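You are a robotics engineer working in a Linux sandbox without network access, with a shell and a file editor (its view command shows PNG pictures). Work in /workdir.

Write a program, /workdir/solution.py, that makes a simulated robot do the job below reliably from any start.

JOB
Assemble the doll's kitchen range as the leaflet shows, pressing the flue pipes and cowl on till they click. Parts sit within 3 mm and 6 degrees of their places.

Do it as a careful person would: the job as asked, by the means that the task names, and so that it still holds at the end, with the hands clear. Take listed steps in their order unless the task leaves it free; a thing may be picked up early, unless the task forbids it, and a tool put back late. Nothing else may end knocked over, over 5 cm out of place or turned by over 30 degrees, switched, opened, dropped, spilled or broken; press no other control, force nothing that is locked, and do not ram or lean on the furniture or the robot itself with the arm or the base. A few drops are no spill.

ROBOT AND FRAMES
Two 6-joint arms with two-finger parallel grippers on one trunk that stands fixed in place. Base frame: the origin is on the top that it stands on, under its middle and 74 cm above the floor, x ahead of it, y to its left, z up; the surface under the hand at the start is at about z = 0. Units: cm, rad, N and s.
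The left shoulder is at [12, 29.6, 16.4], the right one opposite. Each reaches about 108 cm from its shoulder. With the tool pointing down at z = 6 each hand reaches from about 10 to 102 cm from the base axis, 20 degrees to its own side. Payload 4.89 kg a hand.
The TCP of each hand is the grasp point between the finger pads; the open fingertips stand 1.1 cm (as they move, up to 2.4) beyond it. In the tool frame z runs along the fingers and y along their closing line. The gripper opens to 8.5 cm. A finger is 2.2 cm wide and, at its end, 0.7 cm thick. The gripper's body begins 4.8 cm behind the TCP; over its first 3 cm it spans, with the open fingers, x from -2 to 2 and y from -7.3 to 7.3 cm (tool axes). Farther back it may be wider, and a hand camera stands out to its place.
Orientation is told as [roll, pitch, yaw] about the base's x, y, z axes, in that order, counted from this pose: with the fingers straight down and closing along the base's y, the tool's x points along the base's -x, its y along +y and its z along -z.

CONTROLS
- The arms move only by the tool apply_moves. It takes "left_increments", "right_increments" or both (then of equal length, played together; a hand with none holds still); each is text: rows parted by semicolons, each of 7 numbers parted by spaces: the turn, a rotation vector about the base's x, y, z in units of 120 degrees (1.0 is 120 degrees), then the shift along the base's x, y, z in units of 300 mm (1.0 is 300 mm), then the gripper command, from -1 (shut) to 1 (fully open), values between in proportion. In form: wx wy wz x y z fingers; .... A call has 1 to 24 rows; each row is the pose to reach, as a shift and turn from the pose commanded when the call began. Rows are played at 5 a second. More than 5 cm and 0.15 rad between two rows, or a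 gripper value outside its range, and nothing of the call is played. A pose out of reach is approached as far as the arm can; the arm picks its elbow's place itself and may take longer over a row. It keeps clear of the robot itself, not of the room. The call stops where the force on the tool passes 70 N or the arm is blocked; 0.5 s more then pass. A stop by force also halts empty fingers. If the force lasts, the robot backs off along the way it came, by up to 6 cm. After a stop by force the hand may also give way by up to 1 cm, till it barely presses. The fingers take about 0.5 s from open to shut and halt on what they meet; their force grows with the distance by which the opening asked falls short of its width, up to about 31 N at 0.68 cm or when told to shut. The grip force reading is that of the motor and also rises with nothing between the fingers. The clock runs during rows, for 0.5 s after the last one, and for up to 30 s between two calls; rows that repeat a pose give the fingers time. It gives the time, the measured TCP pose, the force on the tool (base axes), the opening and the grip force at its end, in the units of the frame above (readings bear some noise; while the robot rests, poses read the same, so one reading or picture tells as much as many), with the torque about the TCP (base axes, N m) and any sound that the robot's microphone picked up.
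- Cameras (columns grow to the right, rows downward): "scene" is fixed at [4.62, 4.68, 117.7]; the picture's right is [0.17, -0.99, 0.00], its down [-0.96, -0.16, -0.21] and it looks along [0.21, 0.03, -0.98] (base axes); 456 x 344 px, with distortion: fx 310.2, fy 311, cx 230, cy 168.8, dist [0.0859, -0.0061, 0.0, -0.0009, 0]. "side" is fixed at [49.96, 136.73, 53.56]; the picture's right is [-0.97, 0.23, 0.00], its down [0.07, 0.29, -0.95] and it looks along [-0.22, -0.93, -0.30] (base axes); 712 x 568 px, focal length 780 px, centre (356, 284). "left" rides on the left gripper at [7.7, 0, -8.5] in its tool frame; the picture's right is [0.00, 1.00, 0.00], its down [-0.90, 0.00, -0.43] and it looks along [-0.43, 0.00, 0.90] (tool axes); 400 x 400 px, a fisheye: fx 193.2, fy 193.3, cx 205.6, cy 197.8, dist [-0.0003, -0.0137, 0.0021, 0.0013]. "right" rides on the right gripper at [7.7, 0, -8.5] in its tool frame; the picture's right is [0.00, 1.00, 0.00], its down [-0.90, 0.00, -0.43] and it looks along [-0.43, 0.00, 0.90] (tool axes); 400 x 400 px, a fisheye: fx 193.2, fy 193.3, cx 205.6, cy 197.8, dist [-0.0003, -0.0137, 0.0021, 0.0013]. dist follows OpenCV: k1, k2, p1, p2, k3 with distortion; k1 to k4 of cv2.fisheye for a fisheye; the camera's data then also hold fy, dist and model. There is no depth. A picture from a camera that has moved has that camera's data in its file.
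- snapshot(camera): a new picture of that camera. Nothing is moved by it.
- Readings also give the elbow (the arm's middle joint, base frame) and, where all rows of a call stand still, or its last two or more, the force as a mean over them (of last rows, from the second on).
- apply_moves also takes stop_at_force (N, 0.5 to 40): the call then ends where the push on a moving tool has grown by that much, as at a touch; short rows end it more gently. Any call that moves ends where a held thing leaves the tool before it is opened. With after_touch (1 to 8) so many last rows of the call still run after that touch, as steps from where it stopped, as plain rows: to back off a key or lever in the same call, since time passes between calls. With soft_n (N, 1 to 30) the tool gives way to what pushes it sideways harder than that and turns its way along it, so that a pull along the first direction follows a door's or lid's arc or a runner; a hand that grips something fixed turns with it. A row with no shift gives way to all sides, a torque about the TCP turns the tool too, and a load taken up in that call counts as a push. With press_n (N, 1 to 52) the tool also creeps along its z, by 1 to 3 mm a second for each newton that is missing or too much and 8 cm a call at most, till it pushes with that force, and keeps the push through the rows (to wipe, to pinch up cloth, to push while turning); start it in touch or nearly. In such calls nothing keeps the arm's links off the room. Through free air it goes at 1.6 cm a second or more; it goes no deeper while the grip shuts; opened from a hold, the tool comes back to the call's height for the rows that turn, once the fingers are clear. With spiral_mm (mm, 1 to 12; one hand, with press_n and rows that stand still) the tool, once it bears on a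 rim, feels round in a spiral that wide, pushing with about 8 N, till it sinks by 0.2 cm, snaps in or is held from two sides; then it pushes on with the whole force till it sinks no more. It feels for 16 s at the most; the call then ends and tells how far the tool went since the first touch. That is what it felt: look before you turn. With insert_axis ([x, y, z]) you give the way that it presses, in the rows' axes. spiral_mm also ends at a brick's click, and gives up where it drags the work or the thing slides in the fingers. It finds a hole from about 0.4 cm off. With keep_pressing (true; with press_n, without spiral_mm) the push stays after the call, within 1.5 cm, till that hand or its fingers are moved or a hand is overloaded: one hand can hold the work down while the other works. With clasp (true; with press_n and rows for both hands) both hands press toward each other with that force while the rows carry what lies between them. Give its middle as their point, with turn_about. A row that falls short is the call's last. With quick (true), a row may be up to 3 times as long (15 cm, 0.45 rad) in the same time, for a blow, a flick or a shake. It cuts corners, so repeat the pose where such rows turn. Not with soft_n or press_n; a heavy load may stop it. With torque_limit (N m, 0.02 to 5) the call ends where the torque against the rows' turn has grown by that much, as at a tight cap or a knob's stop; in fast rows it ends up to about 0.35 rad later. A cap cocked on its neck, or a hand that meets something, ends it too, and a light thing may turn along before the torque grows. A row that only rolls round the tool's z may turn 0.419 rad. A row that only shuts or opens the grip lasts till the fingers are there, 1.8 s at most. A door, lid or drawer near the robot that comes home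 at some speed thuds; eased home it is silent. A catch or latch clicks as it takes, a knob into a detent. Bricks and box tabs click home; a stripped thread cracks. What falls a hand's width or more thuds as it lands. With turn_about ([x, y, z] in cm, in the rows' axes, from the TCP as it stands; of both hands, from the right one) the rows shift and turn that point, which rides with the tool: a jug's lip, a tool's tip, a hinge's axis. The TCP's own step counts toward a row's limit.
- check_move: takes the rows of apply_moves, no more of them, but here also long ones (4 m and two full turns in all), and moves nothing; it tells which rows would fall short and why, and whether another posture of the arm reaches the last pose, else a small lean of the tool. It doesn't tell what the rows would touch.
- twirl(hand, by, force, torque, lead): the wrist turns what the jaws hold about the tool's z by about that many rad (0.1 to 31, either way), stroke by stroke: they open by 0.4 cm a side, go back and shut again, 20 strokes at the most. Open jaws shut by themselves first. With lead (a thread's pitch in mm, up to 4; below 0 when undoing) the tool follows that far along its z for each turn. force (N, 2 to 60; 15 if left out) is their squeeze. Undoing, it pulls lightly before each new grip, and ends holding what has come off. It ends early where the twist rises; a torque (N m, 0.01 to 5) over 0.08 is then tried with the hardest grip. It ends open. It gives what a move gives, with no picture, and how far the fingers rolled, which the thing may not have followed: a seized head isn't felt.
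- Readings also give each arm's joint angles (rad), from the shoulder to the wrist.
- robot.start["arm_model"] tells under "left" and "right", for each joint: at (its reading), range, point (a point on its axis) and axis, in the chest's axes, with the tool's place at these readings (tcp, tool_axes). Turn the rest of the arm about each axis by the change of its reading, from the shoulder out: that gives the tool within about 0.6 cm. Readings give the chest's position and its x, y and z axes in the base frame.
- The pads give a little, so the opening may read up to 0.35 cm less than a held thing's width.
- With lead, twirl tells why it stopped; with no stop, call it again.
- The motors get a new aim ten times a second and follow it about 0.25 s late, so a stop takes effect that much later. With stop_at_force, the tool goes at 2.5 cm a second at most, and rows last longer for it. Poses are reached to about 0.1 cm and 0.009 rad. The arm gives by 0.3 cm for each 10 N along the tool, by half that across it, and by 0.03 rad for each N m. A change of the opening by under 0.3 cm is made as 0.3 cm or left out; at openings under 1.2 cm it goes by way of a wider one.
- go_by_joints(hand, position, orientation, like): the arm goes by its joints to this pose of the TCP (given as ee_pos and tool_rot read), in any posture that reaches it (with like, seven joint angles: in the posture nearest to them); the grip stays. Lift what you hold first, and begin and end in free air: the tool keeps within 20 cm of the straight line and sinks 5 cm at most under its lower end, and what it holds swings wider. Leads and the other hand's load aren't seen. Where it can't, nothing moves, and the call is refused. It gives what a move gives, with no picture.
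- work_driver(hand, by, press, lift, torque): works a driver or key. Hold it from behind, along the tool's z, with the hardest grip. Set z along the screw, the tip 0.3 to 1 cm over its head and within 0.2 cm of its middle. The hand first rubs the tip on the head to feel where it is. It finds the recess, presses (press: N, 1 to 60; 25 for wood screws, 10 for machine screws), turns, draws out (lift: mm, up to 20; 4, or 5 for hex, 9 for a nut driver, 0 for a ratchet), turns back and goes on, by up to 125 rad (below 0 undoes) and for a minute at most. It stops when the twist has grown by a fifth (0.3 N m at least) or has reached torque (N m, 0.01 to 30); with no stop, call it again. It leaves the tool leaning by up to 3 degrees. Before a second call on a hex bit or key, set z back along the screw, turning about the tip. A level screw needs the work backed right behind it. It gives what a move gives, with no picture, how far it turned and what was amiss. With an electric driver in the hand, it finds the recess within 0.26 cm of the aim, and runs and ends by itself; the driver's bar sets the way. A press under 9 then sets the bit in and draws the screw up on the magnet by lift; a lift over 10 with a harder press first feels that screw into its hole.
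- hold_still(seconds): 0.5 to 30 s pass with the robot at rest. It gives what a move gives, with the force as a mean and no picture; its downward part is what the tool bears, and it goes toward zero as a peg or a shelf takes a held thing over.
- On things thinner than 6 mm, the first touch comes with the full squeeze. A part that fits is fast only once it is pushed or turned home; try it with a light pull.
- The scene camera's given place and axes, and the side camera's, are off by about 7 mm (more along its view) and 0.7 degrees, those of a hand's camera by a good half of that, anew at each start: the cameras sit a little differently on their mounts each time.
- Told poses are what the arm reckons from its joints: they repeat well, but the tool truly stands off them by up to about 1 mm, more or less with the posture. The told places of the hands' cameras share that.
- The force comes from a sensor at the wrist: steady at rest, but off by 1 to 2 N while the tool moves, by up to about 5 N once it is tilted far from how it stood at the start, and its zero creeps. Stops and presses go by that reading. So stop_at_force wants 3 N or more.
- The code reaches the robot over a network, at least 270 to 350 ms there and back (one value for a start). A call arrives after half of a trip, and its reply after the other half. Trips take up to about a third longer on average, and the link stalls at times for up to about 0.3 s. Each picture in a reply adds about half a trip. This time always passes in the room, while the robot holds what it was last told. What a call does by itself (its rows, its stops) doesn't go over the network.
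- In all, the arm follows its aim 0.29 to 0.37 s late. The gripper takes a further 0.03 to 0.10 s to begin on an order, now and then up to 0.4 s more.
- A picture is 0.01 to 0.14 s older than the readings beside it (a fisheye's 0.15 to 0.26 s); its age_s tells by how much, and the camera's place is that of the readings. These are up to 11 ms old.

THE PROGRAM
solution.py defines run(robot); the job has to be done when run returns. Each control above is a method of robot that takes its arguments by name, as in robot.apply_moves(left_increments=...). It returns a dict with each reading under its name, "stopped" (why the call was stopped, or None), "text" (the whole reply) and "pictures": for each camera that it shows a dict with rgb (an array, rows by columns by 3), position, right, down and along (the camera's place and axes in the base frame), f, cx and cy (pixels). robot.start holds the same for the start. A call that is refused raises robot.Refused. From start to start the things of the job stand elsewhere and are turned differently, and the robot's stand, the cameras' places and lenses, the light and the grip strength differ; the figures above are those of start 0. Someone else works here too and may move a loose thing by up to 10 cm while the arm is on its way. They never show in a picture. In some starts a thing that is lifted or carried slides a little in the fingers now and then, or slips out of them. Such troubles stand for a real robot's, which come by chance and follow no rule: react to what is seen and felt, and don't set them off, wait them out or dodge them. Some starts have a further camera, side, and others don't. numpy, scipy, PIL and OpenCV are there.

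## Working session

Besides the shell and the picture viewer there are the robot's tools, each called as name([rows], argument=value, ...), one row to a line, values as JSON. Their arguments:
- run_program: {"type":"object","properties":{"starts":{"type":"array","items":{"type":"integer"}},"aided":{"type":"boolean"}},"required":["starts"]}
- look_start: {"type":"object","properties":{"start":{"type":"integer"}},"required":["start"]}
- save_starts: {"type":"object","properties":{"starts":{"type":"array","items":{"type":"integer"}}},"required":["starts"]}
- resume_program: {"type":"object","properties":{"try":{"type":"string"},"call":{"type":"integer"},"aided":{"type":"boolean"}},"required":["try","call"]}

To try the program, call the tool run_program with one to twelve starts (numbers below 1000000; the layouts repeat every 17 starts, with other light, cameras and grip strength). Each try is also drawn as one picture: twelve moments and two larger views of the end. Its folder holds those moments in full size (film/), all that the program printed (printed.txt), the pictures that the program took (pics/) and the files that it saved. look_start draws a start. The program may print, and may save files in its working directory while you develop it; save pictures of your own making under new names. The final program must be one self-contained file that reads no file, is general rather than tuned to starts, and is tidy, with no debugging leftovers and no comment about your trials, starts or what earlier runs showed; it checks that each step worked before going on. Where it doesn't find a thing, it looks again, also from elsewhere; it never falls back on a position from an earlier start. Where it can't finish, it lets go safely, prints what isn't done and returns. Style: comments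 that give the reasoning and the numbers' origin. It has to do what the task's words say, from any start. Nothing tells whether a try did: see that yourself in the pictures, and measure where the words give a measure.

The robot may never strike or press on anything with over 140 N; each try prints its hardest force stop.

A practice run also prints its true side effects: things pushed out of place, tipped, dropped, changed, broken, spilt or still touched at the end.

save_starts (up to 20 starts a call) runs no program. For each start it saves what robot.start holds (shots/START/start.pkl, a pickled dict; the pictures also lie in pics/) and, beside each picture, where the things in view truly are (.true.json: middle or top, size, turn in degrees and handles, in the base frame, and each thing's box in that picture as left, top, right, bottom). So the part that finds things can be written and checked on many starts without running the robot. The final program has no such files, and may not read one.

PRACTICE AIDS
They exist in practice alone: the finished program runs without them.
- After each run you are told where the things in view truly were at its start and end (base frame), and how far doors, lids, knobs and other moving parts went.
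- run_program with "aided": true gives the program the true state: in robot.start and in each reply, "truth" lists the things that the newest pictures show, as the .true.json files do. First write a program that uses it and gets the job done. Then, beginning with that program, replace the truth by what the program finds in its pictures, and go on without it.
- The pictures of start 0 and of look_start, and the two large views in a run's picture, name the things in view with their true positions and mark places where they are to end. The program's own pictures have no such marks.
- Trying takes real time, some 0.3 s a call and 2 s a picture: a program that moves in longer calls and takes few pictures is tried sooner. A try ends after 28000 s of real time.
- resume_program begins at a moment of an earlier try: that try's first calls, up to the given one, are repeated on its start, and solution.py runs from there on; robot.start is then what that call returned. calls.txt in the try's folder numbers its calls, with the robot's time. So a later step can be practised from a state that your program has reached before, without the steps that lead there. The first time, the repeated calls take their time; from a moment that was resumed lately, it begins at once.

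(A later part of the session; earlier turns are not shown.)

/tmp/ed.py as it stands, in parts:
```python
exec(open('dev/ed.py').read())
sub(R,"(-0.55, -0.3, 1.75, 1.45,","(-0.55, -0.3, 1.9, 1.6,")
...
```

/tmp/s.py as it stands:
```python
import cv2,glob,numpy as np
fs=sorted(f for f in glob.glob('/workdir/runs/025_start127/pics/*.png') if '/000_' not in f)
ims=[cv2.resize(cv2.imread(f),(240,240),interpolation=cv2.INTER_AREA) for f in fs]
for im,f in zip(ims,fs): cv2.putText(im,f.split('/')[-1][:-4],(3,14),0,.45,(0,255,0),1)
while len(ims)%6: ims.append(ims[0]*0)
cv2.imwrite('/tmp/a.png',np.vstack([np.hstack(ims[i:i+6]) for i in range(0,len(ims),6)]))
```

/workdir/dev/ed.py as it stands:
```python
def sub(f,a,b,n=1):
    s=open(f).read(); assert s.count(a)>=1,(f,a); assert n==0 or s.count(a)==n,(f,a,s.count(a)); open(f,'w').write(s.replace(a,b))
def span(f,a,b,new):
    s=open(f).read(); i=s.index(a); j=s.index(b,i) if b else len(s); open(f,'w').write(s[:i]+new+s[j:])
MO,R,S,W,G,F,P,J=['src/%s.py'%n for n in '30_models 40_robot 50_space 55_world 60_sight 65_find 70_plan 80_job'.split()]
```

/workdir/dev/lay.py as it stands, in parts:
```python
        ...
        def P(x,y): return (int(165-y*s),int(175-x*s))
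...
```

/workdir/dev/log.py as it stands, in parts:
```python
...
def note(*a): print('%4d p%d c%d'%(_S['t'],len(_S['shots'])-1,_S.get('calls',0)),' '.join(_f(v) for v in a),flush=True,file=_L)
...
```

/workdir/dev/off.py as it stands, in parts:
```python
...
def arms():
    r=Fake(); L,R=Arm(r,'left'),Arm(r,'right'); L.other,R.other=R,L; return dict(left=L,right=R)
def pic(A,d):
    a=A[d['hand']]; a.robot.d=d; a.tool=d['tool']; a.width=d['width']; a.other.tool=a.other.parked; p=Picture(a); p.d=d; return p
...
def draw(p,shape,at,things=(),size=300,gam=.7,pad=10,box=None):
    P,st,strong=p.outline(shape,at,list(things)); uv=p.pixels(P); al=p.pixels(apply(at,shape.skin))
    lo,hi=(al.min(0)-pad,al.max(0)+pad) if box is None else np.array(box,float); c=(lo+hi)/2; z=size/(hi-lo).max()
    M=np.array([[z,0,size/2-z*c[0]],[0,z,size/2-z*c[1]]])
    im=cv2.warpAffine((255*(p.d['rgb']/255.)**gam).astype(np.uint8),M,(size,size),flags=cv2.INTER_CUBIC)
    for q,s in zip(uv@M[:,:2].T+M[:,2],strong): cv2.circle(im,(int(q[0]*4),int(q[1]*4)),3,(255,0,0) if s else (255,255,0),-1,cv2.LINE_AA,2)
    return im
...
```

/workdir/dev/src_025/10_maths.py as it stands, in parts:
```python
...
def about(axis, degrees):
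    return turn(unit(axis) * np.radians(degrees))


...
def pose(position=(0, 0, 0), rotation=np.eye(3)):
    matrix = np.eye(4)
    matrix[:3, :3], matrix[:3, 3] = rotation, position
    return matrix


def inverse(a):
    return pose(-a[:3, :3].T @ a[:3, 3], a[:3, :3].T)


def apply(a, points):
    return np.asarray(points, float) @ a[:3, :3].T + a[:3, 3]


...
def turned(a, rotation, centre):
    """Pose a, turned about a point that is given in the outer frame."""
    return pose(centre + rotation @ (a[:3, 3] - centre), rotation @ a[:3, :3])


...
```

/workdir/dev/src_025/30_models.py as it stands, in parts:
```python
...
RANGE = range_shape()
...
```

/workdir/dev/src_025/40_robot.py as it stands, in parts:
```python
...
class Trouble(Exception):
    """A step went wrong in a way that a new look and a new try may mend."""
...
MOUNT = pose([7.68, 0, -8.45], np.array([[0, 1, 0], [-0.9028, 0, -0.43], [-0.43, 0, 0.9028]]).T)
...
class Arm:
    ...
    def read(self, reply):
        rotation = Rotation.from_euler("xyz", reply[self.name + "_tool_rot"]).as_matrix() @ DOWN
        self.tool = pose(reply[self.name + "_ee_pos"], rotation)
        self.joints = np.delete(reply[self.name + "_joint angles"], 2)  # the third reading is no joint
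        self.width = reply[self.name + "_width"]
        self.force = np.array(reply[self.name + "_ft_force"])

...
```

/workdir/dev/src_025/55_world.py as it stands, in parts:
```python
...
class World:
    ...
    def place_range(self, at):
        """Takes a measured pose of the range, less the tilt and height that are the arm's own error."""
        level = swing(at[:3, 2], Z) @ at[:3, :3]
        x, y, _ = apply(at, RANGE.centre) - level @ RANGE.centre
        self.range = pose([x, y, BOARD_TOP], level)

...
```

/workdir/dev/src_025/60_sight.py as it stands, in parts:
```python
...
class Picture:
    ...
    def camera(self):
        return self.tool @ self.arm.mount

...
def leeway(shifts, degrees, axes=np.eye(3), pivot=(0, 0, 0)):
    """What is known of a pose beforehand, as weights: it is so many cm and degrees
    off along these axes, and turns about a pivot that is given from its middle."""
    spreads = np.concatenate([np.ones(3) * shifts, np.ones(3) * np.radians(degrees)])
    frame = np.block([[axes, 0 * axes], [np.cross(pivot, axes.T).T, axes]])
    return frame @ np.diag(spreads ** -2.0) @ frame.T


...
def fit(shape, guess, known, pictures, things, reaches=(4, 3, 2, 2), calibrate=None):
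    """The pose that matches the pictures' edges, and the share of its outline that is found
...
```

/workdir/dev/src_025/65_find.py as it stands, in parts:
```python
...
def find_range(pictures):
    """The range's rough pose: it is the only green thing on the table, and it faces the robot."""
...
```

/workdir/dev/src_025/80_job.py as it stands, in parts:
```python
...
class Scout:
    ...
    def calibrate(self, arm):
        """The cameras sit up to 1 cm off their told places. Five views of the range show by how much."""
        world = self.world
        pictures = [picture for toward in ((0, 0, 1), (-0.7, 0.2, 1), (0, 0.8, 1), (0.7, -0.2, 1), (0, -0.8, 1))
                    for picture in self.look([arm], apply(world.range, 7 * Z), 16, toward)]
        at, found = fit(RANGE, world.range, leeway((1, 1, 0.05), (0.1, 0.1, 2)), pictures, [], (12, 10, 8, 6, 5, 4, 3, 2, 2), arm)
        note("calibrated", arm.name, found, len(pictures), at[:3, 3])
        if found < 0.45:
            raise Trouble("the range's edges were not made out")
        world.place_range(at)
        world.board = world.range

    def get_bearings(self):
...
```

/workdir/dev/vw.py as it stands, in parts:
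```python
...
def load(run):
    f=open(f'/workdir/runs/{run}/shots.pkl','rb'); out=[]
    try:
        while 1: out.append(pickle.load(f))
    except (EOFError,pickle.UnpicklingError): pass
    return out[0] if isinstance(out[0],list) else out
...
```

```bash
cd /workdir && cat src/70_plan.py; sed -n 1,110p src/60_sight.py
```

```text
# --------------------------------------------------------------------------
# Planning: a grasp has to suit both the place where a part lies and the place
# where it goes. Where none does, the part is put down and taken anew.
# --------------------------------------------------------------------------

HOVER = 4.0  # the hand stops so far above a grasp to look
GAPE = 0.6  # the jaws open by so much to let go
SLACK = np.array([0.15, 0.15, 0.1, 0.15, 0.15, 0.15])  # radians of each joint that are kept for corrections


class Grasp:
    """The tool's pose in a part's frame."""

    def __init__(self, part, pinch, lean, flip, bite):
        depth, aside, cost = bite
        y, z = flip * pinch.axis, about(pinch.axis, lean) @ (X if pinch.axis[2] else -Z)
        x = cross(y, z)
        self.part, self.pinch, self.cost = part, pinch, pinch.cost + cost
        self.tool = pose(pinch.point + z * (depth - finger_tip(pinch.width)) + x * aside, np.column_stack([x, y, z]))
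        self.tips = np.array([(1.1 * s, (pinch.width / 2 + 0.68) * t, finger_tip(pinch.width), 1) for s in (-1, 1) for t in (-1, 1)])
        self.opening = max(pinch.width + GAPE, 1.3)  # under 1.2 cm the jaws would go by way of a wider one

    def hand(self, wider):
        return hand_shape(round(self.pinch.width + wider, 1))

    @cached_property
    def fits(self):
        return (is_clear([(self.part.plain.shape, np.eye(4))], self.hand(0.25), self.tool, 0.04)
                and is_clear([(self.part.shape, np.eye(4))], self.hand(self.pinch.room), self.tool, 0.1))


@lru_cache(maxsize=None)
def grasps(part):
    return [Grasp(part, pinch, lean, flip, bite) for pinch in part.pinches
            for lean, flip, bite in itertools.product(range(0, 360, 15), (1, -1), BITES)]


def way_back(tool, out=Z):
    """The open hand comes and goes as nearly along a direction as its pads let it."""
    return unit(out - (out @ tool[:3, 1]) * tool[:3, 1])


class Berth:
    """A place where a part is taken or left: a pose on the ground, or else its seat."""

    def __init__(self, part, world, at=None):
        self.part, self.world, self.at = part, world, at
        self.out = Z if at is None else world.way_out(part, at)
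        # What is measured along with the part may come nearer than what is known from other pictures.
        things = world.things(part.shape)
        apart = [other.shape for other in world.loose] + [s for s in FIXTURES if at is None or s is not world.holder_of(part, at)]
        self.fixed, self.loose = ([thing for thing in things if (thing[0] in apart) == loose] for loose in (False, True))
        self.walls = [thing for thing in things if thing[0] is RANGE and at is not None]
        self.flue = [(other.shape, world.range @ place) for other, place in world.fitted.items() if other.clicks]
        self.poses, self.lean, self.is_roomy, self.turn_for = map(
            lru_cache(maxsize=None), (self.poses, self.lean, self.is_roomy, self.turn_for))

    def poses(self, pinch):
        """The part's pose in each of the turns that make no difference to it."""
        at = self.world.range @ self.part.let_go(pinch) if self.at is None else self.at
        return at @ np.array(self.part.turns)

    def lean(self, grasp):
        """The cost of the tool's lean in each of them, if the wrist and the fingertips
        are above the ground. It costs more where the flue would be in the camera's way."""
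        tools = self.poses(grasp.pinch) @ grasp.tool
        degrees = np.degrees(np.arccos(np.clip(-tools[:, 2, 2], -1, 1)))
        possible = degrees < 80 if self.at is not None else (degrees < 50) & (grasp.pinch.short < self.part.travel)
        if possible.any():
            tips = (grasp.tips @ tools.transpose(0, 2, 1))[..., :3].reshape(-1, 3)
            possible &= (tips[:, 2] - self.world.ground(tips)).reshape(len(tools), -1).min(axis=1) > 0.08
        cost = np.where(possible, (degrees / 35) ** 2, np.inf)
        if possible.any() and self.flue and not self.part.clicks:
            middle, eyes = apply(self.poses(grasp.pinch)[0], self.part.shape.centre), (tools @ MOUNT)[:, :3, 3] + 2 * Z
            sights = middle + np.linspace(0.2, 1, 12)[:, None, None] * (eyes - middle)
            cost += 2 * (1.5 - distances(self.flue, sights.reshape(-1, 3), 1.5).reshape(12, -1).min(axis=0))
        return cost

    def ways(self, grasp, tool):
        """The ways of the open and the shut hand, as offsets from a pose."""
        out, travel = self.out, HOVER
        if self.at is None:
            out, travel = self.world.range[:3, :3] @ self.part.out, self.part.travel - grasp.pinch.short + self.part.lead
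        return np.outer((0, 0.6, 1.5, HOVER), way_back(tool, self.out)), np.outer((0, 0.3, 0.6, 1), travel * out)

    def is_roomy(self, grasp, index):
        at = self.poses(grasp.pinch)[index]
        tool = at @ grasp.tool
        wider = grasp.opening - grasp.pinch.width if self.at is None else grasp.pinch.room
        for way, hand, own in zip(self.ways(grasp, tool), (grasp.hand(wider), grasp.hand(0)), ([(self.part.plain.shape, at)], [])):
            for offset in way:
                if not all(is_clear(things, hand, shifted(tool, offset), margin)
                           for things, margin in ((self.fixed, 0.08), (self.loose, 0.3), (self.walls, 0.15), (own, 0.08))):
                    return False
        return True

    def turn_for(self, arm, grasp):
        """The turn of the part in which an arm can best use a grasp here, or None: its
        pose, and how much more it costs than the grasp's cheapest turn."""
        options, poses = [], self.poses(grasp.pinch)
        for index in np.flatnonzero(np.isfinite(self.lean(grasp))):
            q = arm.kinematics.solve(poses[index] @ grasp.tool, SLACK)
            if q is not None:
                options.append((self.lean(grasp)[index] + abs(q[4] - np.pi / 2) + 0.1 * abs(q[5] - arm.joints[5]), index))
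        for _, index in sorted(options):
            tool = poses[index] @ grasp.tool
            ends = [tool] + [shifted(tool, way[-1]) for way in self.ways(grasp, tool)]
            if (grasp.fits and self.is_roomy(grasp, index)
                    and all(can_stand(arm, end, WIDE, self.fixed + self.loose) for end in ends)):
                return poses[index], self.lean(grasp)[index] - self.lean(grasp).min()
        return None


@dataclass
class Move:
    arm: Arm
    grasp: Grasp
    start: np.ndarray  # the part's pose where it is taken
    end: np.ndarray  # and where it is left, in the range's frame
    final: bool
    cost: float
    held: np.ndarray = None  # its pose in the tool frame when it was gripped

    def check_grip(self):
        if self.arm.width < max(0.12, self.grasp.pinch.width - 0.6):
            raise Trouble(f"the {self.grasp.part.name} has slipped out")

    def fit_held(self, picture, things):
        """The held part's pose. It may swing about the pads' closing line,
        and a round one may have been turned about its axis as they shut."""
        part, guess = self.grasp.part, self.arm.tool @ self.held
        shape = part.figure(guess)
        lever = guess[:3, :3] @ (self.grasp.pinch.point - shape.centre)
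        known = leeway((0.05, 0.02, 0.05), (0.3, 1.5, 5 if part.glossy else 0.3), self.arm.tool[:3, :3], lever)
        return fit(shape, guess, known, [picture], things, (4, 3, 2, 2) if part.glossy else (3, 2, 2))[0]


def transfer(a, b, arms, shunned=()):
    """The cheapest move between two berths. The first arm is preferred, as
    it is out already, and so are grasps and arms that haven't been tried."""
    usable = [grasp for grasp in grasps(a.part) if np.isfinite(a.lean(grasp).min())]
    options = [(grasp.cost + a.lean(grasp).min() + b.lean(grasp).min() + 0.4 * rank + 1.5 * shunned.count(grasp) + 0.3 * shunned.count(arm), arm, grasp)
               for grasp in usable for rank, arm in enumerate(arms)]
    best = None
    for least, arm, grasp in sorted(options, key=lambda option: option[0]):
        if least >= (best.cost - 0.5 if best else np.inf):  # a slightly cheaper one isn't worth the search
            break
        if b.turn_for(arm, grasp) and a.turn_for(arm, grasp):
            (start, more), (end, further) = a.turn_for(arm, grasp), b.turn_for(arm, grasp)
            if best is None or least + more + further < best.cost:
                best = Move(arm, grasp, start, inverse(b.world.range) @ end, b.at is None, least + more + further)
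    return best


def walls_for(part, world):
    return [thing for thing in world.things(part.shape) if thing[0] not in (BOARD, TABLE)]


def free_spots(part, world):
    """The roomiest places on the board behind the range, where both arms reach from all sides."""
    points = apply(world.board, [(x, y, 1) for x in range(9, 19) for y in range(-20, 21)])
    space = distances(walls_for(part, world), points, 12) - 0.08 * np.abs(points[:, 1])
    best = points[space.argmax()]
    return [best, points[np.argmax(space - 20 * (np.linalg.norm(points - best, axis=1) < 8))]]


def plan_move(part, world, arms, shunned=()):
    """The next move of a part on its way to its seat, or None where it can't be taken."""
    here, seat = Berth(part, world, world.loose[part]), Berth(part, world)
    move = None if part in world.awry else transfer(here, seat, arms, shunned)  # else it may be mistaken for its back
    if move or not transfer(here, here, arms):
        return move
    # A stop is a pose in which the part stays, with the poses from which it may be let fall into that.
    stops = [(Berth(part, world, at), []) for at in world.propped_poses(part) if is_clear(here.loose, part.shape, at, 0.5)]
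    bevels = [rest for rest in rests(part.plain) if 0.5 < rest[2, 2] < 0.9]  # too narrow to stay on for sure
    for spot, rest in itertools.product(free_spots(part, world), [rest for rest in rests(part.plain) if not 0.5 < rest[2, 2] < 0.9]):
        tilted = [*tippings(part.plain, rest), *bevels * int(rest[2, 2] > 0.99)]
        for heading in (about(Z, a) for a in range(0, 360 // part.order if abs(rest[2, 2]) > 0.99 else 360, 45)):
            stops.append((Berth(part, world, world.laid(part.shape, heading @ rest, spot)),
                          [world.laid(part.shape, heading @ tipped, spot) for tipped in tilted]))
    goals = [seat]
    for _ in range(3):  # backwards from the seat, by one more stop each time
        nearer, routes = [], []
        for stop, falls in stops:
            onward = next(filter(None, (transfer(stop, goal, arms) for goal in goals)), None) if len(routes) < 3 else None
            if onward:
                nearer.append((stop, falls))
                move = transfer(here, stop, arms, shunned)
                routes += [(move.cost + onward.cost, move)] if move else []
        if routes:
            return min(routes, key=lambda route: route[0])[1]
        falling = [Berth(part, world, at) for at in sorted((at for _, falls in nearer for at in falls), key=lambda at: -round(at[2, 2], 1))]
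        move = next(filter(None, (transfer(here, fall, arms, shunned) for fall in falling)), None)
        if move:
            return move
        goals = [stop for stop, _ in nearer][:10] + falling[:10]
        stops = [each for each in stops if all(each[0] is not stop for stop, _ in nearer)]
    return None


def shoves(part, world, arms):
    """Ways to push a part that can't be taken to where it has more room, the best first:
    the arm, the pose of its shut fingers behind the part, and their shift from there."""
    at, shape, walls = world.loose[part], part.plain.shape, walls_for(part, world)
    middle, skin, first = apply(at, shape.centre), apply(at, shape.skin), room(walls, shape, at, 0.5)
    hand, options = hand_shape(0.0), []
    for bearing in range(0, 360, 15):
        way = about(Z, bearing) @ X
        for distance in np.arange(0.5, 6.1, 0.5):
            if (room(walls, shape, shifted(at, distance * way), 0.5) < first - 0.1
                    or np.any(world.ground(skin + distance * way) > np.maximum(skin[:, 2], world.ground(skin)) + 0.2)):
                break
            if distance in (2, 4, 6):
                end = middle + distance * way
                straddles = len(world.tilts(shape, end, 30)) > 1
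                options.append((0.1 * distance + 4 * straddles - distances(walls, end[None], 12)[0], bearing, distance))
    leans = [np.eye(3)] + [about(about(Z, a) @ X, b) for b in (25, 45) for a in range(0, 360, 45)]
    for (_, bearing, distance), lean, roll in itertools.product(sorted(options), leans, (90, -90, 0, 180)):
        way, axes = about(Z, bearing) @ X, lean @ about(Z, bearing + roll) @ DOWN
        tips = np.array([(1.1 * s, 0.68 * t, finger_tip(0)) for s in (-1, 1) for t in (-1, 1)]) @ axes.T
        for behind in np.arange(1.5, shape.radius + 3, 0.4):
            foot = (middle - behind * way - tips.mean(axis=0)) * (1, 1, 0)
            ground = max(world.ground(foot + tips * (1, 1, 0) + s * way + middle[2] * Z).max() for s in (0, distance + 1))
            tool = pose(foot + (ground + 0.2 - tips[:, 2].min()) * Z, axes)
            if all(is_clear([(shape, at)], hand, shifted(tool, up * Z), 0.3) for up in (0, 1.5)):
                break
        ends = [shifted(tool, offset) for offset in (HOVER * Z, 1.5 * Z, *np.outer((0, 0.3, 0.6, 1), (distance + 0.5) * way))]
        if ground < middle[2] - 0.2 and all(is_clear(walls, hand, end, 0.2) for end in ends):
            yield from ((arm, tool, (distance + 0.5) * way) for arm in arms
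                        if all(can_stand(arm, end, 0, world.things()) for end in ends[::5]))


# --------------------------------------------------------------------------
# Measuring: a shape's edges are drawn into the pictures, and its pose is
# moved until they lie on the edges that are seen there.
# --------------------------------------------------------------------------

def first_hits(things, eye, rays):
    """Depth and paint of the nearest thing along each unit ray."""
    depths, paints = np.full(len(rays), np.inf), np.full(len(rays), "", dtype="U8")
    for shape, at in things:
        ahead = apply(at, shape.centre) - eye
        near = np.flatnonzero(ahead @ ahead - np.maximum(rays @ ahead, 0) ** 2 < shape.radius ** 2)
        if len(near):
            depth, member = shape.cast(apply(inverse(at), eye), rays[near] @ at[:3, :3])
            nearer = depth < depths[near]
            depths[near[nearer]], paints[near[nearer]] = depth[nearer], shape.paints[member[nearer]]
    return depths, paints


class Picture:
    """A new picture of a hand's camera, with the robot as it stood."""

    def __init__(self, arm):
        data = arm.robot.snapshot(camera=arm.name)["pictures"][arm.name]
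        self.arm, self.tool = arm, arm.tool
        self.hand = hand_shape(round(arm.width, 1))
        self.robot = np.vstack([arm.balls(arm.tool, WIDE)[:32], arm.other.balls(arm.other.tool, WIDE), POLE[3:]])
        self.focal, self.centre = np.array([data["f"], data["fy"]]), np.array([data["cx"], data["cy"]])
        self.lens = [*np.array(data["dist"])[::-1], 1.0]
        self.image = cv2.GaussianBlur(data["rgb"].astype(np.float32), (0, 0), 0.6)
        self.grain = 1 + 3 * np.median(np.linalg.norm(np.diff(self.image[60:220, 80:320], axis=0), axis=2))
        self.paints = None  # worked out when parts are sought in it

    @property
    def camera(self):
        return self.tool @ self.arm.mount

    @property
    def eye(self):
        return self.camera[:3, 3]

    def pixels(self, points):
        local = apply(inverse(self.camera), points)
        radius = np.maximum(np.hypot(local[..., 0], local[..., 1]), 1e-9)
        off_axis = np.arctan2(radius, local[..., 2])
        scale = off_axis * np.polyval(self.lens, off_axis ** 2) / radius
        return local[..., :2] * scale[..., None] * self.focal + self.centre

    def rays(self, pixels):
        flat = (pixels - self.centre) / self.focal
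        off_axis = radius = np.maximum(np.linalg.norm(flat, axis=1), 1e-9)
        for _ in range(3):
            off_axis = radius / np.polyval(self.lens, off_axis ** 2)
        return np.column_stack([flat * (np.sin(off_axis) / radius)[:, None], np.cos(off_axis)]) @ self.camera[:3, :3].T

    def in_field(self, pixels):
        """Within the lens's circle, and above the rows that the hand's body fills."""
        return (np.linalg.norm(pixels - self.centre, axis=-1) < 200) & np.all((pixels > 4) & (pixels < [395, 330]), axis=-1)

    def behind_arms(self, rays, depths):
        ahead = self.robot[:, :3] - self.eye
        along = rays @ ahead.T
        return np.any((along > 0) & (along < depths[:, None])
                      & ((ahead ** 2).sum(axis=1) - along ** 2 < self.robot[:, 3] ** 2), axis=1)

    def shows(self, point, things):
        rays, depths = unit([point - self.eye]), np.array([np.linalg.norm(point - self.eye)])
        return (self.in_field(self.pixels(point)) and not self.behind_arms(rays, depths)[0]
                and first_hits([*things, (self.hand, self.tool)], self.eye, rays)[0][0] > depths[0] - 1)

    def outline(self, shape, at, things):
        """The edge points that should be seen: where they are, the step of one pixel
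        across each edge, and how plain it is: 0 a crease, 1 a change of paint, 2 the silhouette."""
        points, tangents = shape.edges(apply(inverse(at), self.eye))
        kept = np.abs(shape.distance(points)) < 0.02
        points, tangents = apply(at, points[kept]), tangents[kept] @ at[:3, :3].T
        depths = np.linalg.norm(points - self.eye, axis=1)
        rays = (points - self.eye) / depths[:, None]
        across = np.cross(rays, tangents)
        kept = (self.in_field(self.pixels(points)) & (np.linalg.norm(across, axis=1) > 0.25)
                & (first_hits([(shape, at)], self.eye, rays)[0] > depths - 0.03) & ~self.behind_arms(rays, depths))
        points, depths = points[kept], depths[kept]
        steps = unit(across[kept]) * (depths / self.focal[0])[:, None]
        # Within 2.5 pixels of something in front, that thing's edge would be taken for this one.
        kept, sides = np.ones(len(points), bool), []
        for sign in (-1, 1):
            kept &= first_hits(things, self.eye, unit(points + 2.5 * sign * steps - self.eye))[0] > depths - 0.25
            kept &= first_hits([(self.hand, self.tool)], self.eye, unit(points + 3 * sign * steps - self.eye))[0] > 50
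            eye, rays = apply(inverse(at), self.eye), unit(points + 0.6 * sign * steps - self.eye) @ at[:3, :3]
            depth, member = shape.cast(eye, rays)
            paint, depth = np.where(np.isfinite(depth), shape.paints[member], ""), np.minimum(depth, 100)
            sides.append((paint, depth, shape.normals(eye + rays * depth[:, None], member)))
        (paint_a, depth_a, normal_a), (paint_b, depth_b, normal_b) = sides
        plain = (paint_a != paint_b) * (1 + ((paint_a == "") | (paint_b == "")))
        creased = (paint_a != "") & (((normal_a * normal_b).sum(axis=1) < 0.8) | (np.abs(depth_a - depth_b) > 0.5))
        kept &= (plain > 0) | creased
        return points[kept], steps[kept], plain[kept]

    def edges_beside(self, points, steps, reach):
        """For each point, how many steps off the likeliest edge lies, and how sure that edge is (0 to 1)."""
        pixels = self.pixels(points)
        across = self.pixels(points + steps) - pixels
        offsets = np.arange(-reach - 1, reach + 1.01, 0.5)
        line = pixels[:, None] + offsets[:, None] * across[:, None]
        profile = sum(cv2.remap(self.image, (line + aside * across[:, None, ::-1] * [1, -1]).astype(np.float32),
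                                None, cv2.INTER_CUBIC) for aside in (-1.2, 0, 1.2)) / 3
        slope = np.linalg.norm(profile[:, 2:] - profile[:, :-2], axis=2)
        before, here, after = slope[:, :-2], slope[:, 1:-1], slope[:, 2:]
        merit = (here >= np.maximum(before, after)) * here ** 0.7 * np.exp(-0.5 * (offsets[2:-2] / (0.6 * reach)) ** 2)
        best = np.arange(len(points)), merit.argmax(axis=1)
        before, here, after = before[best], here[best], after[best]
```

```bash
cd /workdir && ls runs/025_start127/pics runs/025_start127; cat runs/025_start127/pics/006_left.json; tail -30 runs/025_start127/calls.txt | cut -c1-150; tail -70 runs/025_start118/calls.txt | cut -c1-120; ls runs/025_start118; nproc
```

```text
runs/025_start127:
calls.txt
film
film.png
pics
printed.txt
solution.py

runs/025_start127/pics:
000_left.json
000_left.png
000_right.json
000_right.png
000_scene.json
000_scene.png
000_side.json
000_side.png
009_left.json
009_left.png
012_left.json
012_left.png
016_left.json
016_left.png
019_left.json
019_left.png
023_left.json
023_left.png
026_left.json
026_left.png
030_left.json
030_left.png
034_left.json
034_left.png
038_left.json
038_left.png
041_left.json
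041_left.png
045_left.json
045_left.png
048_left.json
048_left.png
055_left.json
055_left.png
058_left.json
058_left.png
062_left.json
062_left.png
065_left.json
065_left.png
069_left.json
069_left.png
072_left.json
072_left.png
076_left.json
076_left.png
080_left.json
080_left.png
084_left.json
084_left.png
087_left.json
087_left.png
091_left.json
091_left.png
094_left.json
094_left.png
55 76.7 s check_move
56 78.8 s apply_moves
57 79.2 s snapshot
58 79.8 s check_move
59 83.0 s apply_moves
60 83.4 s snapshot
61 84.1 s check_move
62 86.6 s apply_moves
63 87.0 s snapshot
64 89.2 s check_move
65 91.5 s apply_moves
66 91.8 s snapshot
67 92.6 s check_move
68 95.2 s apply_moves
69 95.5 s snapshot
70 96.2 s check_move
71 98.5 s apply_moves
72 98.9 s snapshot
73 99.6 s check_move
74 102.5 s apply_moves
75 102.9 s snapshot
76 103.5 s check_move
77 106.0 s apply_moves
78 106.4 s snapshot
79 109.3 s check_move
80 109.7 s check_move
81 110.1 s check_move
82 115.8 s apply_moves
83 121.6 s apply_moves
84 122.7 s apply_moves
976 1756.2 s apply_moves
977 1757.6 s apply_moves
978 1759.0 s apply_moves
979 1760.3 s apply_moves
980 1762.8 s apply_moves
981 1764.4 s apply_moves
982 1764.7 s check_move
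983 1767.7 s apply_moves
984 1768.2 s check_move
985 1770.9 s apply_moves
986 1772.5 s apply_moves
987 1772.9 s check_move
988 1777.9 s apply_moves
989 1778.3 s snapshot
990 1778.9 s check_move
991 1781.5 s apply_moves
992 1781.8 s snapshot
993 1782.4 s check_move
994 1782.8 s check_move
995 1788.6 s apply_moves
996 1789.8 s apply_moves
997 1790.1 s snapshot
998 1790.8 s check_move
999 1796.2 s apply_moves
1000 1796.5 s snapshot
1001 1800.1 s check_move
1002 1800.4 s check_move
1003 1806.2 s apply_moves
1004 1808.2 s apply_moves
1005 1808.5 s snapshot
1006 1809.5 s check_move
1007 1811.7 s apply_moves
1008 1812.1 s check_move
1009 1814.5 s apply_moves
1010 1814.8 s snapshot
1011 1815.3 s check_move
1012 1817.0 s apply_moves
1013 1817.3 s snapshot
1014 1819.7 s check_move
1015 1823.2 s apply_moves
1016 1823.6 s snapshot
1017 1824.2 s check_move
1018 1826.2 s apply_moves
1019 1826.5 s snapshot
1020 1829.9 s check_move
1021 1832.9 s apply_moves
1022 1833.2 s snapshot
1023 1851.2 s check_move
1024 1851.8 s check_move
1025 1852.3 s check_move
1026 1858.1 s apply_moves
1027 1859.3 s apply_moves
1028 1859.6 s snapshot
1029 1865.0 s check_move
1030 1865.4 s check_move
1031 1871.2 s apply_moves
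1032 1877.1 s apply_moves
1033 1879.0 s apply_moves
1034 1879.5 s check_move
1035 1884.3 s apply_moves
1036 1884.9 s check_move
1037 1890.5 s apply_moves
1038 1890.8 s snapshot
1039 1900.2 s check_move
1040 1902.2 s apply_moves
1041 1902.5 s snapshot
1042 1906.9 s check_move
1043 1907.3 s check_move
1044 1913.3 s apply_moves
1045 1918.1 s apply_moves
calls.txt
film
film.png
pics
printed.txt
solution.py
2cat: runs/025_start127/pics/006_left.json: No such file or directory
```

```bash
cd /workdir && cat runs/025_start127/pics/009_left.json; echo; cat runs/025_start127/pics/000_left.json; echo; sed -n 110,170p src/60_sight.py; grep -n "MOUNT" src/*.py | head; ls runs/025_start118/pics | sort -n | tail -50 | grep png; cat dev/t_plan.py
```

```text
{"position": [42.0, 39.98, 26.01], "right": [-0.4987, 0.8668, 0.002], "down": [0.7818, 0.4488, 0.4328], "along": [0.3743, 0.2174, -0.9015], "f": 193.2, "cx": 205.6, "cy": 197.8, "fy": 193.3, "dist": [-0.0003, -0.0137, 0.0021, 0.0013], "model": "fisheye", "age_s": 0.213}
{"position": [39.8, -0.97, 38.35], "right": [-0.0025, 1.0, -0.0002], "down": [0.9026, 0.0024, 0.4305], "along": [0.4305, 0.0008, -0.9027], "f": 193.2, "cx": 205.6, "cy": 197.8, "fy": 193.3, "dist": [-0.0003, -0.0137, 0.0021, 0.0013], "model": "fisheye", "age_s": 0.214}
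        before, here, after = before[best], here[best], after[best]
        peak = 0.25 * np.clip((before - after) / np.minimum(before - 2 * here + after, -1e-6), -1, 1)
        return offsets[2:-2][best[1]] + peak, (merit[best] > 0) * here ** 2 / (here ** 2 + self.grain ** 2)


def leeway(shifts, degrees, axes=np.eye(3), pivot=(0, 0, 0)):
    """What is known of a pose beforehand, as weights: it is so many cm and degrees
    off along these axes, and turns about a pivot that is given from its middle."""
    spreads = np.concatenate([np.ones(3) * shifts, np.ones(3) * np.radians(degrees)])
    frame = np.block([[axes, 0 * axes], [np.cross(pivot, axes.T).T, axes]])
    return frame @ np.diag(spreads ** -2.0) @ frame.T


# Told poses are off by up to 1 mm with the posture, so no one picture counts for more than this.
POSTURE = np.linalg.inv(leeway(0.03, 0.15))


def fit(shape, guess, known, pictures, things, reaches=(4, 3, 2, 2), calibrate=None):
    """The pose that matches the pictures' edges, and the share of its outline that is found
    there. With an arm to calibrate, the place of that arm's camera is fitted along with it."""
    at, found, prior = guess, [], np.zeros((12, 12))
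    prior[:6, :6], prior[6:, 6:] = known, leeway(0.4, 0.6) if calibrate else leeway(1e-4, 1e-4)
    for reach in reaches:
        centre, found, views = apply(at, shape.centre), [], []
        for picture in pictures:
            points, steps, plain = picture.outline(shape, at, things)
            if np.count_nonzero(plain) < 5:
                continue
            misses, sure = picture.edges_beside(points, steps, reach)
            found.append((sure * np.exp(-0.5 * misses ** 2))[plain > 0])
            normals, axes = steps / (steps ** 2).sum(axis=1)[:, None], picture.tool[:3, :3]
            lever = np.cross(axes.T, centre - picture.eye).T
            # Faint edges count once the plain ones are close.
            views.append((np.hstack([normals, np.cross(points - centre, normals)]), misses,
                          sure * (plain >= min(2, reach - 3)),
                          np.hstack([np.eye(6), -np.block([[axes, lever], [0 * axes, axes]])])))
        back = np.concatenate([twist(at, guess, shape.centre),
                               twist(calibrate.mount, MOUNT, np.zeros(3)) if calibrate else np.zeros(6)])
        change = np.zeros(12)
        for width in (2 * reach, reach, 0.6 * reach - 0.5, 0.6 * reach - 0.5):
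            weights, pull = prior.copy(), prior @ back
            for slopes, misses, sure, chain in views:
                # Edges are good to 0.3 pixels, and about three neighbours share their error.
                trust = sure / (3 * 0.3 ** 2) / (1 + ((misses - slopes @ chain @ change) / width) ** 2) ** 2
                own = slopes.T @ (slopes * trust[:, None])
                softened = chain.T @ np.linalg.inv(np.eye(6) + own @ POSTURE)
                weights += softened @ own @ chain
                pull += softened @ slopes.T @ (trust * misses)
            change = np.linalg.solve(weights, pull)
        at = twisted(at, change[:6], shape.centre)
        if calibrate:
            calibrate.mount = twisted(calibrate.mount, change[6:], np.zeros(3))
    return at, float(np.concatenate(found).mean()) if found else 0.0


src/40_robot.py:14:MOUNT = pose([7.68, 0, -8.45], np.array([[0, 1, 0], [-0.9028, 0, -0.43], [-0.43, 0, 0.9028]]).T)
src/40_robot.py:34:              Box((-5.6, -3), (-2, 2), (-11, -7), "robot"), Box((-1.4, 1.4), (-1.4, 1.4), (-2.7, -0.1), "robot", MOUNT)]
src/40_robot.py:172:        self.mount = MOUNT  # the camera on the tool, until it is calibrated
src/60_sight.py:147:                               twist(calibrate.mount, MOUNT, np.zeros(3)) if calibrate else np.zeros(6)])
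src/70_plan.py:74:            middle, eyes = apply(self.poses(grasp.pinch)[0], self.part.shape.centre), (tools @ MOUNT)[:, :3, 3] + 2 * Z
965_right.png
977_right.png
992_right.png
995_right.png
998_right.png
1001_right.png
1004_right.png
1007_right.png
1010_right.png
1019_left.png
1031_left.png
1038_left.png
1053_left.png
1056_left.png
1061_left.png
1064_left.png
1069_left.png
1074_left.png
1077_left.png
1080_left.png
1083_left.png
1086_left.png
1093_left.png
1103_right.png
1106_right.png
exec(open('dev/off.py').read())
cal=pickle.load(open('dev/cal.pkl','rb')); K=kit()
only=[a for a in sys.argv[1:] if not a.isdigit()]; nums=[a for a in sys.argv[1:] if a.isdigit()]
for run in [r for r in RUNS if r[9:] in nums or not nums]:
    A=arms(); W=World(); W.board=W.range=cal[run,'at']; L=pickle.load(open(f'dev/loose/loose{run[9:]}.pkl','rb')); W.loose={p:L[p.name] for p in K}
    for a in A.values(): a.aim=a.parked; a.joints=np.array(a.PARKED[a.name])
    order=[A['left'],A['right']]; o=[]
    for p in K:
        t=time.process_time(); s=p.name[:6]+':'
        while not only or p.name in only:
            m=plan_move(p,W,order)
            if m is None:
                sh=next(shoves(p,W,order),None)
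                if sh is None or s.count('SHOVE')>2: s+='!!NONE'; break
                s+='SHOVE%s %d '%(sh[2][:2].round(1),angle(sh[1][:3,2],-Z)); W.loose[p]=W.laid(p.shape,W.loose[p][:3,:3],apply(W.loose[p],p.shape.centre)+sh[2]*.9); continue
            order=[m.arm,m.arm.other]; g=m.grasp
            s+='%s%d/%d/%d c%.1f%s'%(m.arm.name[0].upper(),[x is g.pinch for x in p.pinches].index(True),angle((m.start@g.tool)[:3,2],-Z),angle((m.end@g.tool)[:3,2],-Z),g.cost,'' if m.final else ' >> ')
            W.loose[p]=W.range@m.end
            if m.final: break
        dt=time.process_time()-t
        if not only or p.name in only: o.append(s+(' (%ds)'%dt if dt>5 else ''))
        del W.loose[p]; W.fitted[p]=pose(p.seat)
    print('L%d'%(int(run[9:][0:][len('start'):] if run[9:].startswith('start') else run[9:])%17),' | '.join(o),flush=True)
```

```bash
cd /workdir && cat > dev/runpics.py <<'EOF'
exec(open('dev/off.py').read())
import json
def runpics(run,A,lo=1,hi=10**6,width=8.5):
    out=[]
    for f in sorted(glob.glob(f'runs/{run}/pics/*.json'),key=lambda f:int(os.path.basename(f).split('_')[0])):
        n,h=os.path.basename(f)[:-5].split('_'); n=int(n)
        if h not in('left','right') or not lo<=n<=hi or n==0: continue
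        j=json.load(open(f)); Rm=np.array([j['right'],j['down'],j['along']]).T; u,_,v=np.linalg.svd(Rm); cam=pose(j['position'],u@v)
        d=dict(j,hand=h,tool=cam@inverse(MOUNT),width=width,rgb=cv2.imread(f[:-5]+'.png')[...,::-1].copy())
        p=pic(A,d); p.n=n; out.append(p)
    return out
EOF
cat > dev/t_127.py <<'EOF'
exec(open('dev/runpics.py').read())
A=arms(); P=runpics('025_start127',A)
print([p.n for p in P])
scan,cal=P[:7],P[7:12]
for p in P[:12]: print(p.n,p.eye)
t=time.time(); at=find_range(scan); print('scan',at[:3,3],np.degrees(np.arctan2(at[1,0],at[0,0])),time.time()-t)
for k in range(5):
    a2=find_range(cal[k:k+1]); print('cal',k,None if a2 is None else (a2[:3,3],np.degrees(np.arctan2(a2[1,0],a2[0,0]))))
a2=find_range(cal); print('cal all',a2[:3,3],np.degrees(np.arctan2(a2[1,0],a2[0,0])))
for g in (at,a2,find_range(cal[:1])):
    A['left'].mount=MOUNT
    r,f=fit(RANGE,g,leeway((1, 1, 0.05), (0.1, 0.1, 2)), cal, [], (12, 10, 8, 6, 5, 4, 3, 2, 2), A['left']); print(r[:3,3],np.degrees(np.arctan2(r[1,0],r[0,0])),f)
EOF
./py dev/t_127.py
```

```text
[9, 12, 16, 19, 23, 26, 30, 34, 38, 41, 45, 48, 55, 58, 62, 65, 69, 72, 76, 80, 84, 87, 91, 94]
9 [42.   39.98 26.01]
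12 [42.07 20.01 26.09]
16 [26.03 19.97 26.03]
19 [26.   39.99 26.01]
23 [26.63 43.44 27.06]
26 [ 5.99 24.05 26.03]
30 [10.07  1.95 26.06]
34 [ 26.34 -12.93  23.98]
38 [ 17.24 -10.42  20.84]
41 [26.32 -3.03 20.43]
45 [ 35.38 -15.56  20.85]
48 [ 26.25 -22.98  20.45]
scan [ 25.537 -13.175   0.9  ] 10.0 1.321042776107788
cal 0 None
cal 1 None
cal 2 (array([ 25.503, -11.319,   0.9  ]), np.float64(0.0))
cal 3 (array([ 25.484, -14.302,   0.9  ]), np.float64(-5.0))
cal 4 (array([ 26.168, -16.952,   0.9  ]), np.float64(0.0))
cal all [ 24.668 -13.619   0.9  ] 0.0
[ 25.218 -12.953   0.931] 0.05957194017154066 0.6990904816676979
[ 25.217 -12.954   0.931] -0.006874294066162807 0.6967241681141426Traceback (most recent call last):
  File "/workdir/dev/t_127.py", line 12, in <module>
    r,f=fit(RANGE,g,leeway((1, 1, 0.05), (0.1, 0.1, 2)), cal, [], (12, 10, 8, 6, 5, 4, 3, 2, 2), A['left']); print(r[:3,3],np.degrees(np.arctan2(r[1,0],r[0,0])),f)
        ~~~^^^^^^^^^^^^^^^^^^^^^^^^^^^^^^^^^^^^^^^^^^^^^^^^^^^^^^^^^^^^^^^^^^^^^^^^^^^^^^^^^^^^^^^^^^^^^^^^
  File "/workdir/src/60_sight.py", line 133, in fit
    centre, found, views = apply(at, shape.centre), [], []
                           ~~~~~^^^^^^^^^^^^^^^^^^
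  File "/workdir/src/10_maths.py", line 53, in apply
    return np.asarray(points, float) @ a[:3, :3].T + a[:3, 3]
                                       ~^^^^^^^^
TypeError: 'NoneType' object is not subscriptable
```

```bash
cd /workdir && cat > dev/t_127.py <<'EOF'
exec(open('dev/runpics.py').read())
A=arms(); P=runpics('025_start127',A)
for p in P[12:]: print(p.n,p.eye)
print(RANGE.centre)
scan,cal=P[:7],P[7:12]
for yaw in (-30,-20,-15,-10,0,10,15,20,25,30):
    A['left'].mount=MOUNT
    g=pose((26.34,-12.93,0.9),about(Z,yaw))
    r,f=fit(RANGE,g,leeway((1, 1, 0.05), (0.1, 0.1, 2)), cal, [], (12, 10, 8, 6, 5, 4, 3, 2, 2), A['left']); print(yaw,r[:3,3],np.degrees(np.arctan2(r[1,0],r[0,0])),f)
A['left'].mount=MOUNT
cv2.imwrite('/tmp/a.png',np.hstack([draw(p,RANGE,pose((25.2,-12.95,.9)),box=((0,0),(400,400)),size=400) for p in (scan[6],cal[0],cal[1])])[...,::-1])
EOF
./py dev/t_127.py
```

```text
55 [42.52 40.47 26.7 ]
58 [42.75 20.19 26.68]
62 [26.74 20.16 26.65]
65 [26.73 40.12 26.62]
69 [27.52 43.22 27.31]
72 [ 6.44 23.45 26.64]
76 [10.42  1.46 26.64]
80 [ 27.11 -12.88  24.54]
84 [17.87 -9.81 21.77]
87 [27.42 -2.14 21.06]
91 [ 36.72 -15.28  20.96]
94 [ 27.37 -22.91  20.73]
[-0.925  0.     4.2  ]
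-30 [ 26.377 -12.522   0.912] -28.175963774770143 0.19023813761386515
-20 [ 26.128 -13.363   0.913] -11.591992987967453 0.2393652730639606
-15 [ 25.557 -13.013   0.917] -7.605505952193423 0.30241558358642145
-10 [ 25.221 -12.952   0.931] -0.07625044159134035 0.6957914607067418
0 [ 25.22  -12.953   0.931] -0.0059073283886676604 0.6971394021152838
10 [ 25.644 -12.883   0.914] 7.9750281447336 0.27391175505327436
15 [ 25.657 -12.702   0.948] 12.803709418802852 0.25432227562318843
20 [ 25.842 -12.229   0.93 ] 19.615666580277196 0.23441697160855476
25 [ 26.282 -12.231   0.915] 22.253040732627696 0.22085368823096138
30 [ 26.618 -12.994   0.938] 33.177237493641016 0.1855943916116848
```

View /tmp/a.png

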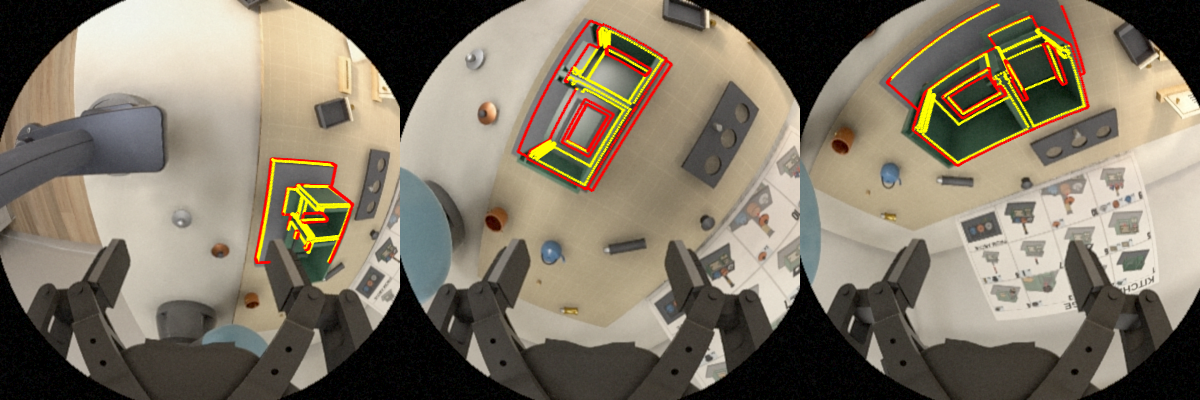

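```bash
cd /workdir && cat > /tmp/e1.py <<'EOF'
exec(open('dev/ed.py').read())
span(J,'''        at, found = fit(RANGE, world.range, leeway((1, 1, 0.05), (0.1, 0.1, 2)), pictures, [], (12''','''        world.place_range(at)
        world.board = world.range
''','''        arm.mount, results = MOUNT, []
        guesses = [guess for guess in (world.range, find_range(pictures)) if guess is not None]
        # The fit finds the edges from about 10 degrees off, and a rough pose may be turned by more than that.
        for degrees, guess in itertools.product((0, -8, 8, -16, 16, -24, 24, -32, 32), guesses):
            guess = turned(guess, about(Z, degrees), apply(guess, RANGE.centre))
            at, found = fit(RANGE, guess, leeway((1, 1, 0.05), (0.1, 0.1, 2)), pictures, [], (12, 10, 8, 6, 5, 4, 3, 2, 2), arm)
            results.append((found, at, arm.mount))
            arm.mount = MOUNT
            if found > 0.6:
                break
        found, at, mount = max(results, key=lambda result: result[0])
        note("calibrated", arm.name, found, len(pictures), at[:3, 3])
        if found < 0.45:
            raise Trouble("the range's edges were not made out")
        arm.mount = mount
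''')
EOF
python3 /tmp/e1.py; grep -h "calibrated" runs/02[12]_*/printed.txt | awk '{print $(NF-5),$(NF-4),$(NF-3)}' | head -0; grep -h "calibrated" runs/02[12]_*/printed.txt | cut -c1-70 | sort -k4 | head -50 | awk '{printf "%s %s %s | ", $2,$3,$4}'; echo
cat > dev/t_118.py <<'EOF'
exec(open('dev/runpics.py').read())
A=arms(); P=runpics('025_start118',A,lo=990)
for p in P: print(p.n,p.arm.name,p.eye,p.camera[:3,2])
ims=[]
for p in P[:12]:
    ims.append(cv2.resize((255*(p.d['rgb']/255.)**.8).astype(np.uint8)[:330],(300,248)))
cv2.imwrite('/tmp/a.png',np.vstack([np.hstack(ims[i:i+4]) for i in range(0,12,4)])[...,::-1])
EOF
./py dev/t_118.py; ls dev/loose; ls runs | head -60 | tr '\n' ' '
```

```text
992 right [15.47 11.38 22.14] [ 0.744  0.106 -0.659]
995 right [21.26  1.42 24.51] [-0.025  0.679 -0.733]
998 right [12.76  4.57 19.92] [ 0.969  0.115 -0.219]
1001 right [28.4  12.36 24.44] [ 0.171 -0.339 -0.925]
1004 right [27.79 12.58 26.7 ] [ 0.227 -0.39  -0.892]
1007 right [18.69 11.54 26.34] [ 0.702 -0.219 -0.678]
1010 right [22.97 -0.05 26.37] [ 0.445  0.175 -0.878]
1019 left [14.43  8.16 23.23] [ 0.648 -0.071 -0.758]
1031 left [14.36  7.18 21.36] [ 0.647 -0.005 -0.763]
1038 left [14.41  6.93 21.02] [ 0.655  0.004 -0.755]
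1053 left [16.13 11.36 22.35] [ 0.323 -0.652 -0.686]
1056 left [21.74  1.39 24.41] [ 0.01  -0.016 -1.   ]
1061 left [12.8   5.29 19.99] [ 0.971  0.101 -0.219]
1064 left [27.85 12.36 24.23] [-0.049  0.018 -0.999]
1069 left [-0.7  23.6  15.62] [-0.189 -0.025 -0.982]
1074 left [-6.6  29.56 24.98] [ 0.    -0.436 -0.9  ]
1077 left [-4.89 27.45 24.84] [ 0.031 -0.337 -0.941]
1080 left [21.91 12.14 19.66] [-0.497 -0.348 -0.795]
1083 left [13.96 14.26 18.69] [-0.074 -0.472 -0.878]
1086 left [17.93  2.53 18.19] [-0.366  0.382 -0.848]
1093 left [ 6.52 10.3  21.11] [ 0.444 -0.049 -0.895]
1103 right [ 9.98  1.6  17.21] [ 0.933 -0.054 -0.356]
1106 right [10.66  1.32 17.66] [ 0.84 -0.11 -0.53]
loose18.pkl
loose2.pkl
loose20.pkl
loose22.pkl
loose23.pkl
loose25.pkl
loose27.pkl
loose29.pkl
loose30.pkl
loose31.pkl
loose34.pkl
loose38.pkl
loose45.pkl
loose49.pkl
loose7.pkl
loose9.pkl
002_start0 003_start0 004_start0 005_start0 006_start0 007_start0 008_start2 008_start23 008_start7 008_start9 009_start18 009_start20 009_start22 009_start25 009_start27 009_start29 009_start30 009_start31 009_start34 009_start38 009_start45 009_start49 010_start0 010_start10 010_start5 011_start0 011_start10 011_start5 012_start51 012_start52 012_start54 012_start55 012_start58 012_start59 012_start60 012_start61 012_start62 012_start64 012_start66 012_start67 013_start0 013_start12 013_start4 013_start8 014_start0 014_start4 015_start12 016_start12 017_start68 017_start69 017_start70 017_start71 017_start72 017_start73 017_start74 017_start75 017_start76 017_start77 017_start78 017_start80 
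```

View /tmp/a.png

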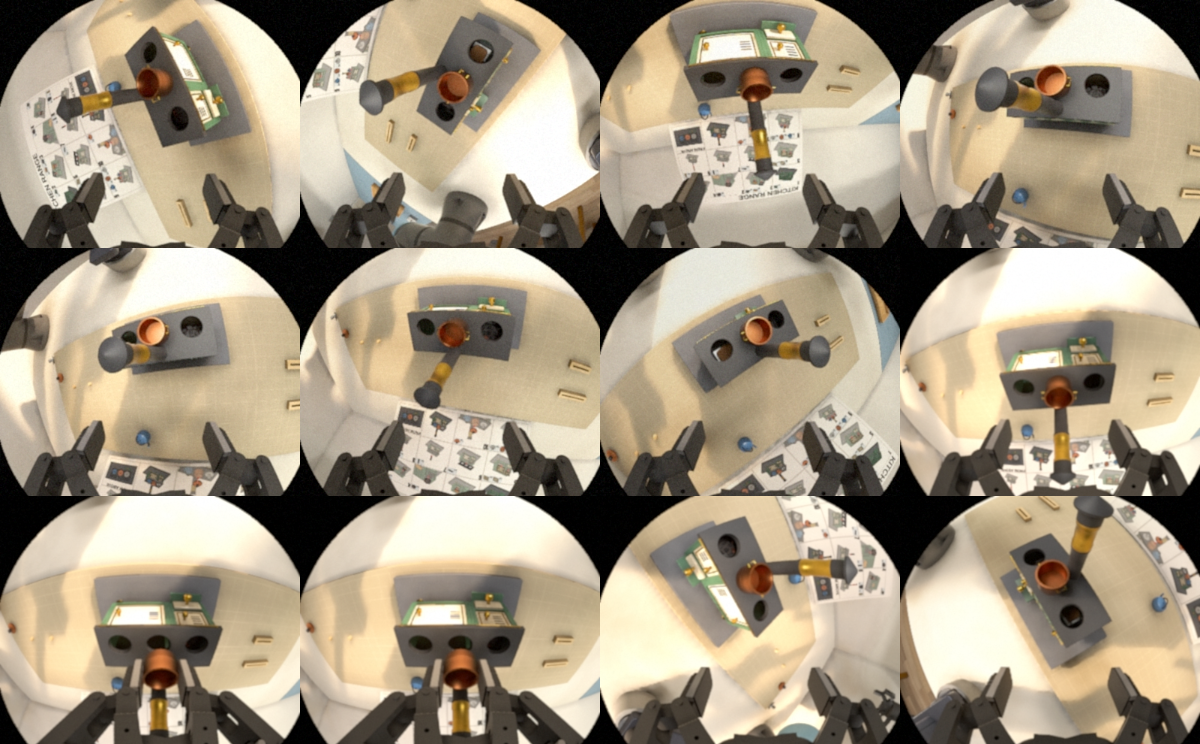

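```bash
cd /workdir && cat > dev/t_118.py <<'EOF'
exec(open('dev/runpics.py').read())
A=arms(); P=runpics('025_start118',A,lo=1060)
ims=[]
for p in P[:12]:
    im=cv2.resize((255*(p.d['rgb']/255.)**1.1).astype(np.uint8)[:330],(300,248)); cv2.putText(im,str(p.n),(5,15),0,.5,(255,255,0)); ims.append(im)
while len(ims)<12: ims.append(ims[0]*0)
cv2.imwrite('/tmp/a.png',np.vstack([np.hstack(ims[i:i+4]) for i in range(0,12,4)])[...,::-1])
EOF
./py dev/t_118.py; ls runs/025_start118/pics | grep png | sort -n | tail -8; ls runs/025_start118/pics | grep png | wc -l; grep -c snapshot runs/025_start118/calls.txt; wc -l runs/025_start118/calls.txt; ls runs/025_start118/film
```

```text
1074_left.png
1077_left.png
1080_left.png
1083_left.png
1086_left.png
1093_left.png
1103_right.png
1106_right.png
155
151
1045 runs/025_start118/calls.txt
00_0s.png
01_51s.png
02_98s.png
03_178s.png
04_281s.png
05_441s.png
06_674s.png
07_880s.png
08_1093s.png
09_1284s.png
10_1584s.png
11_1918s.png
```

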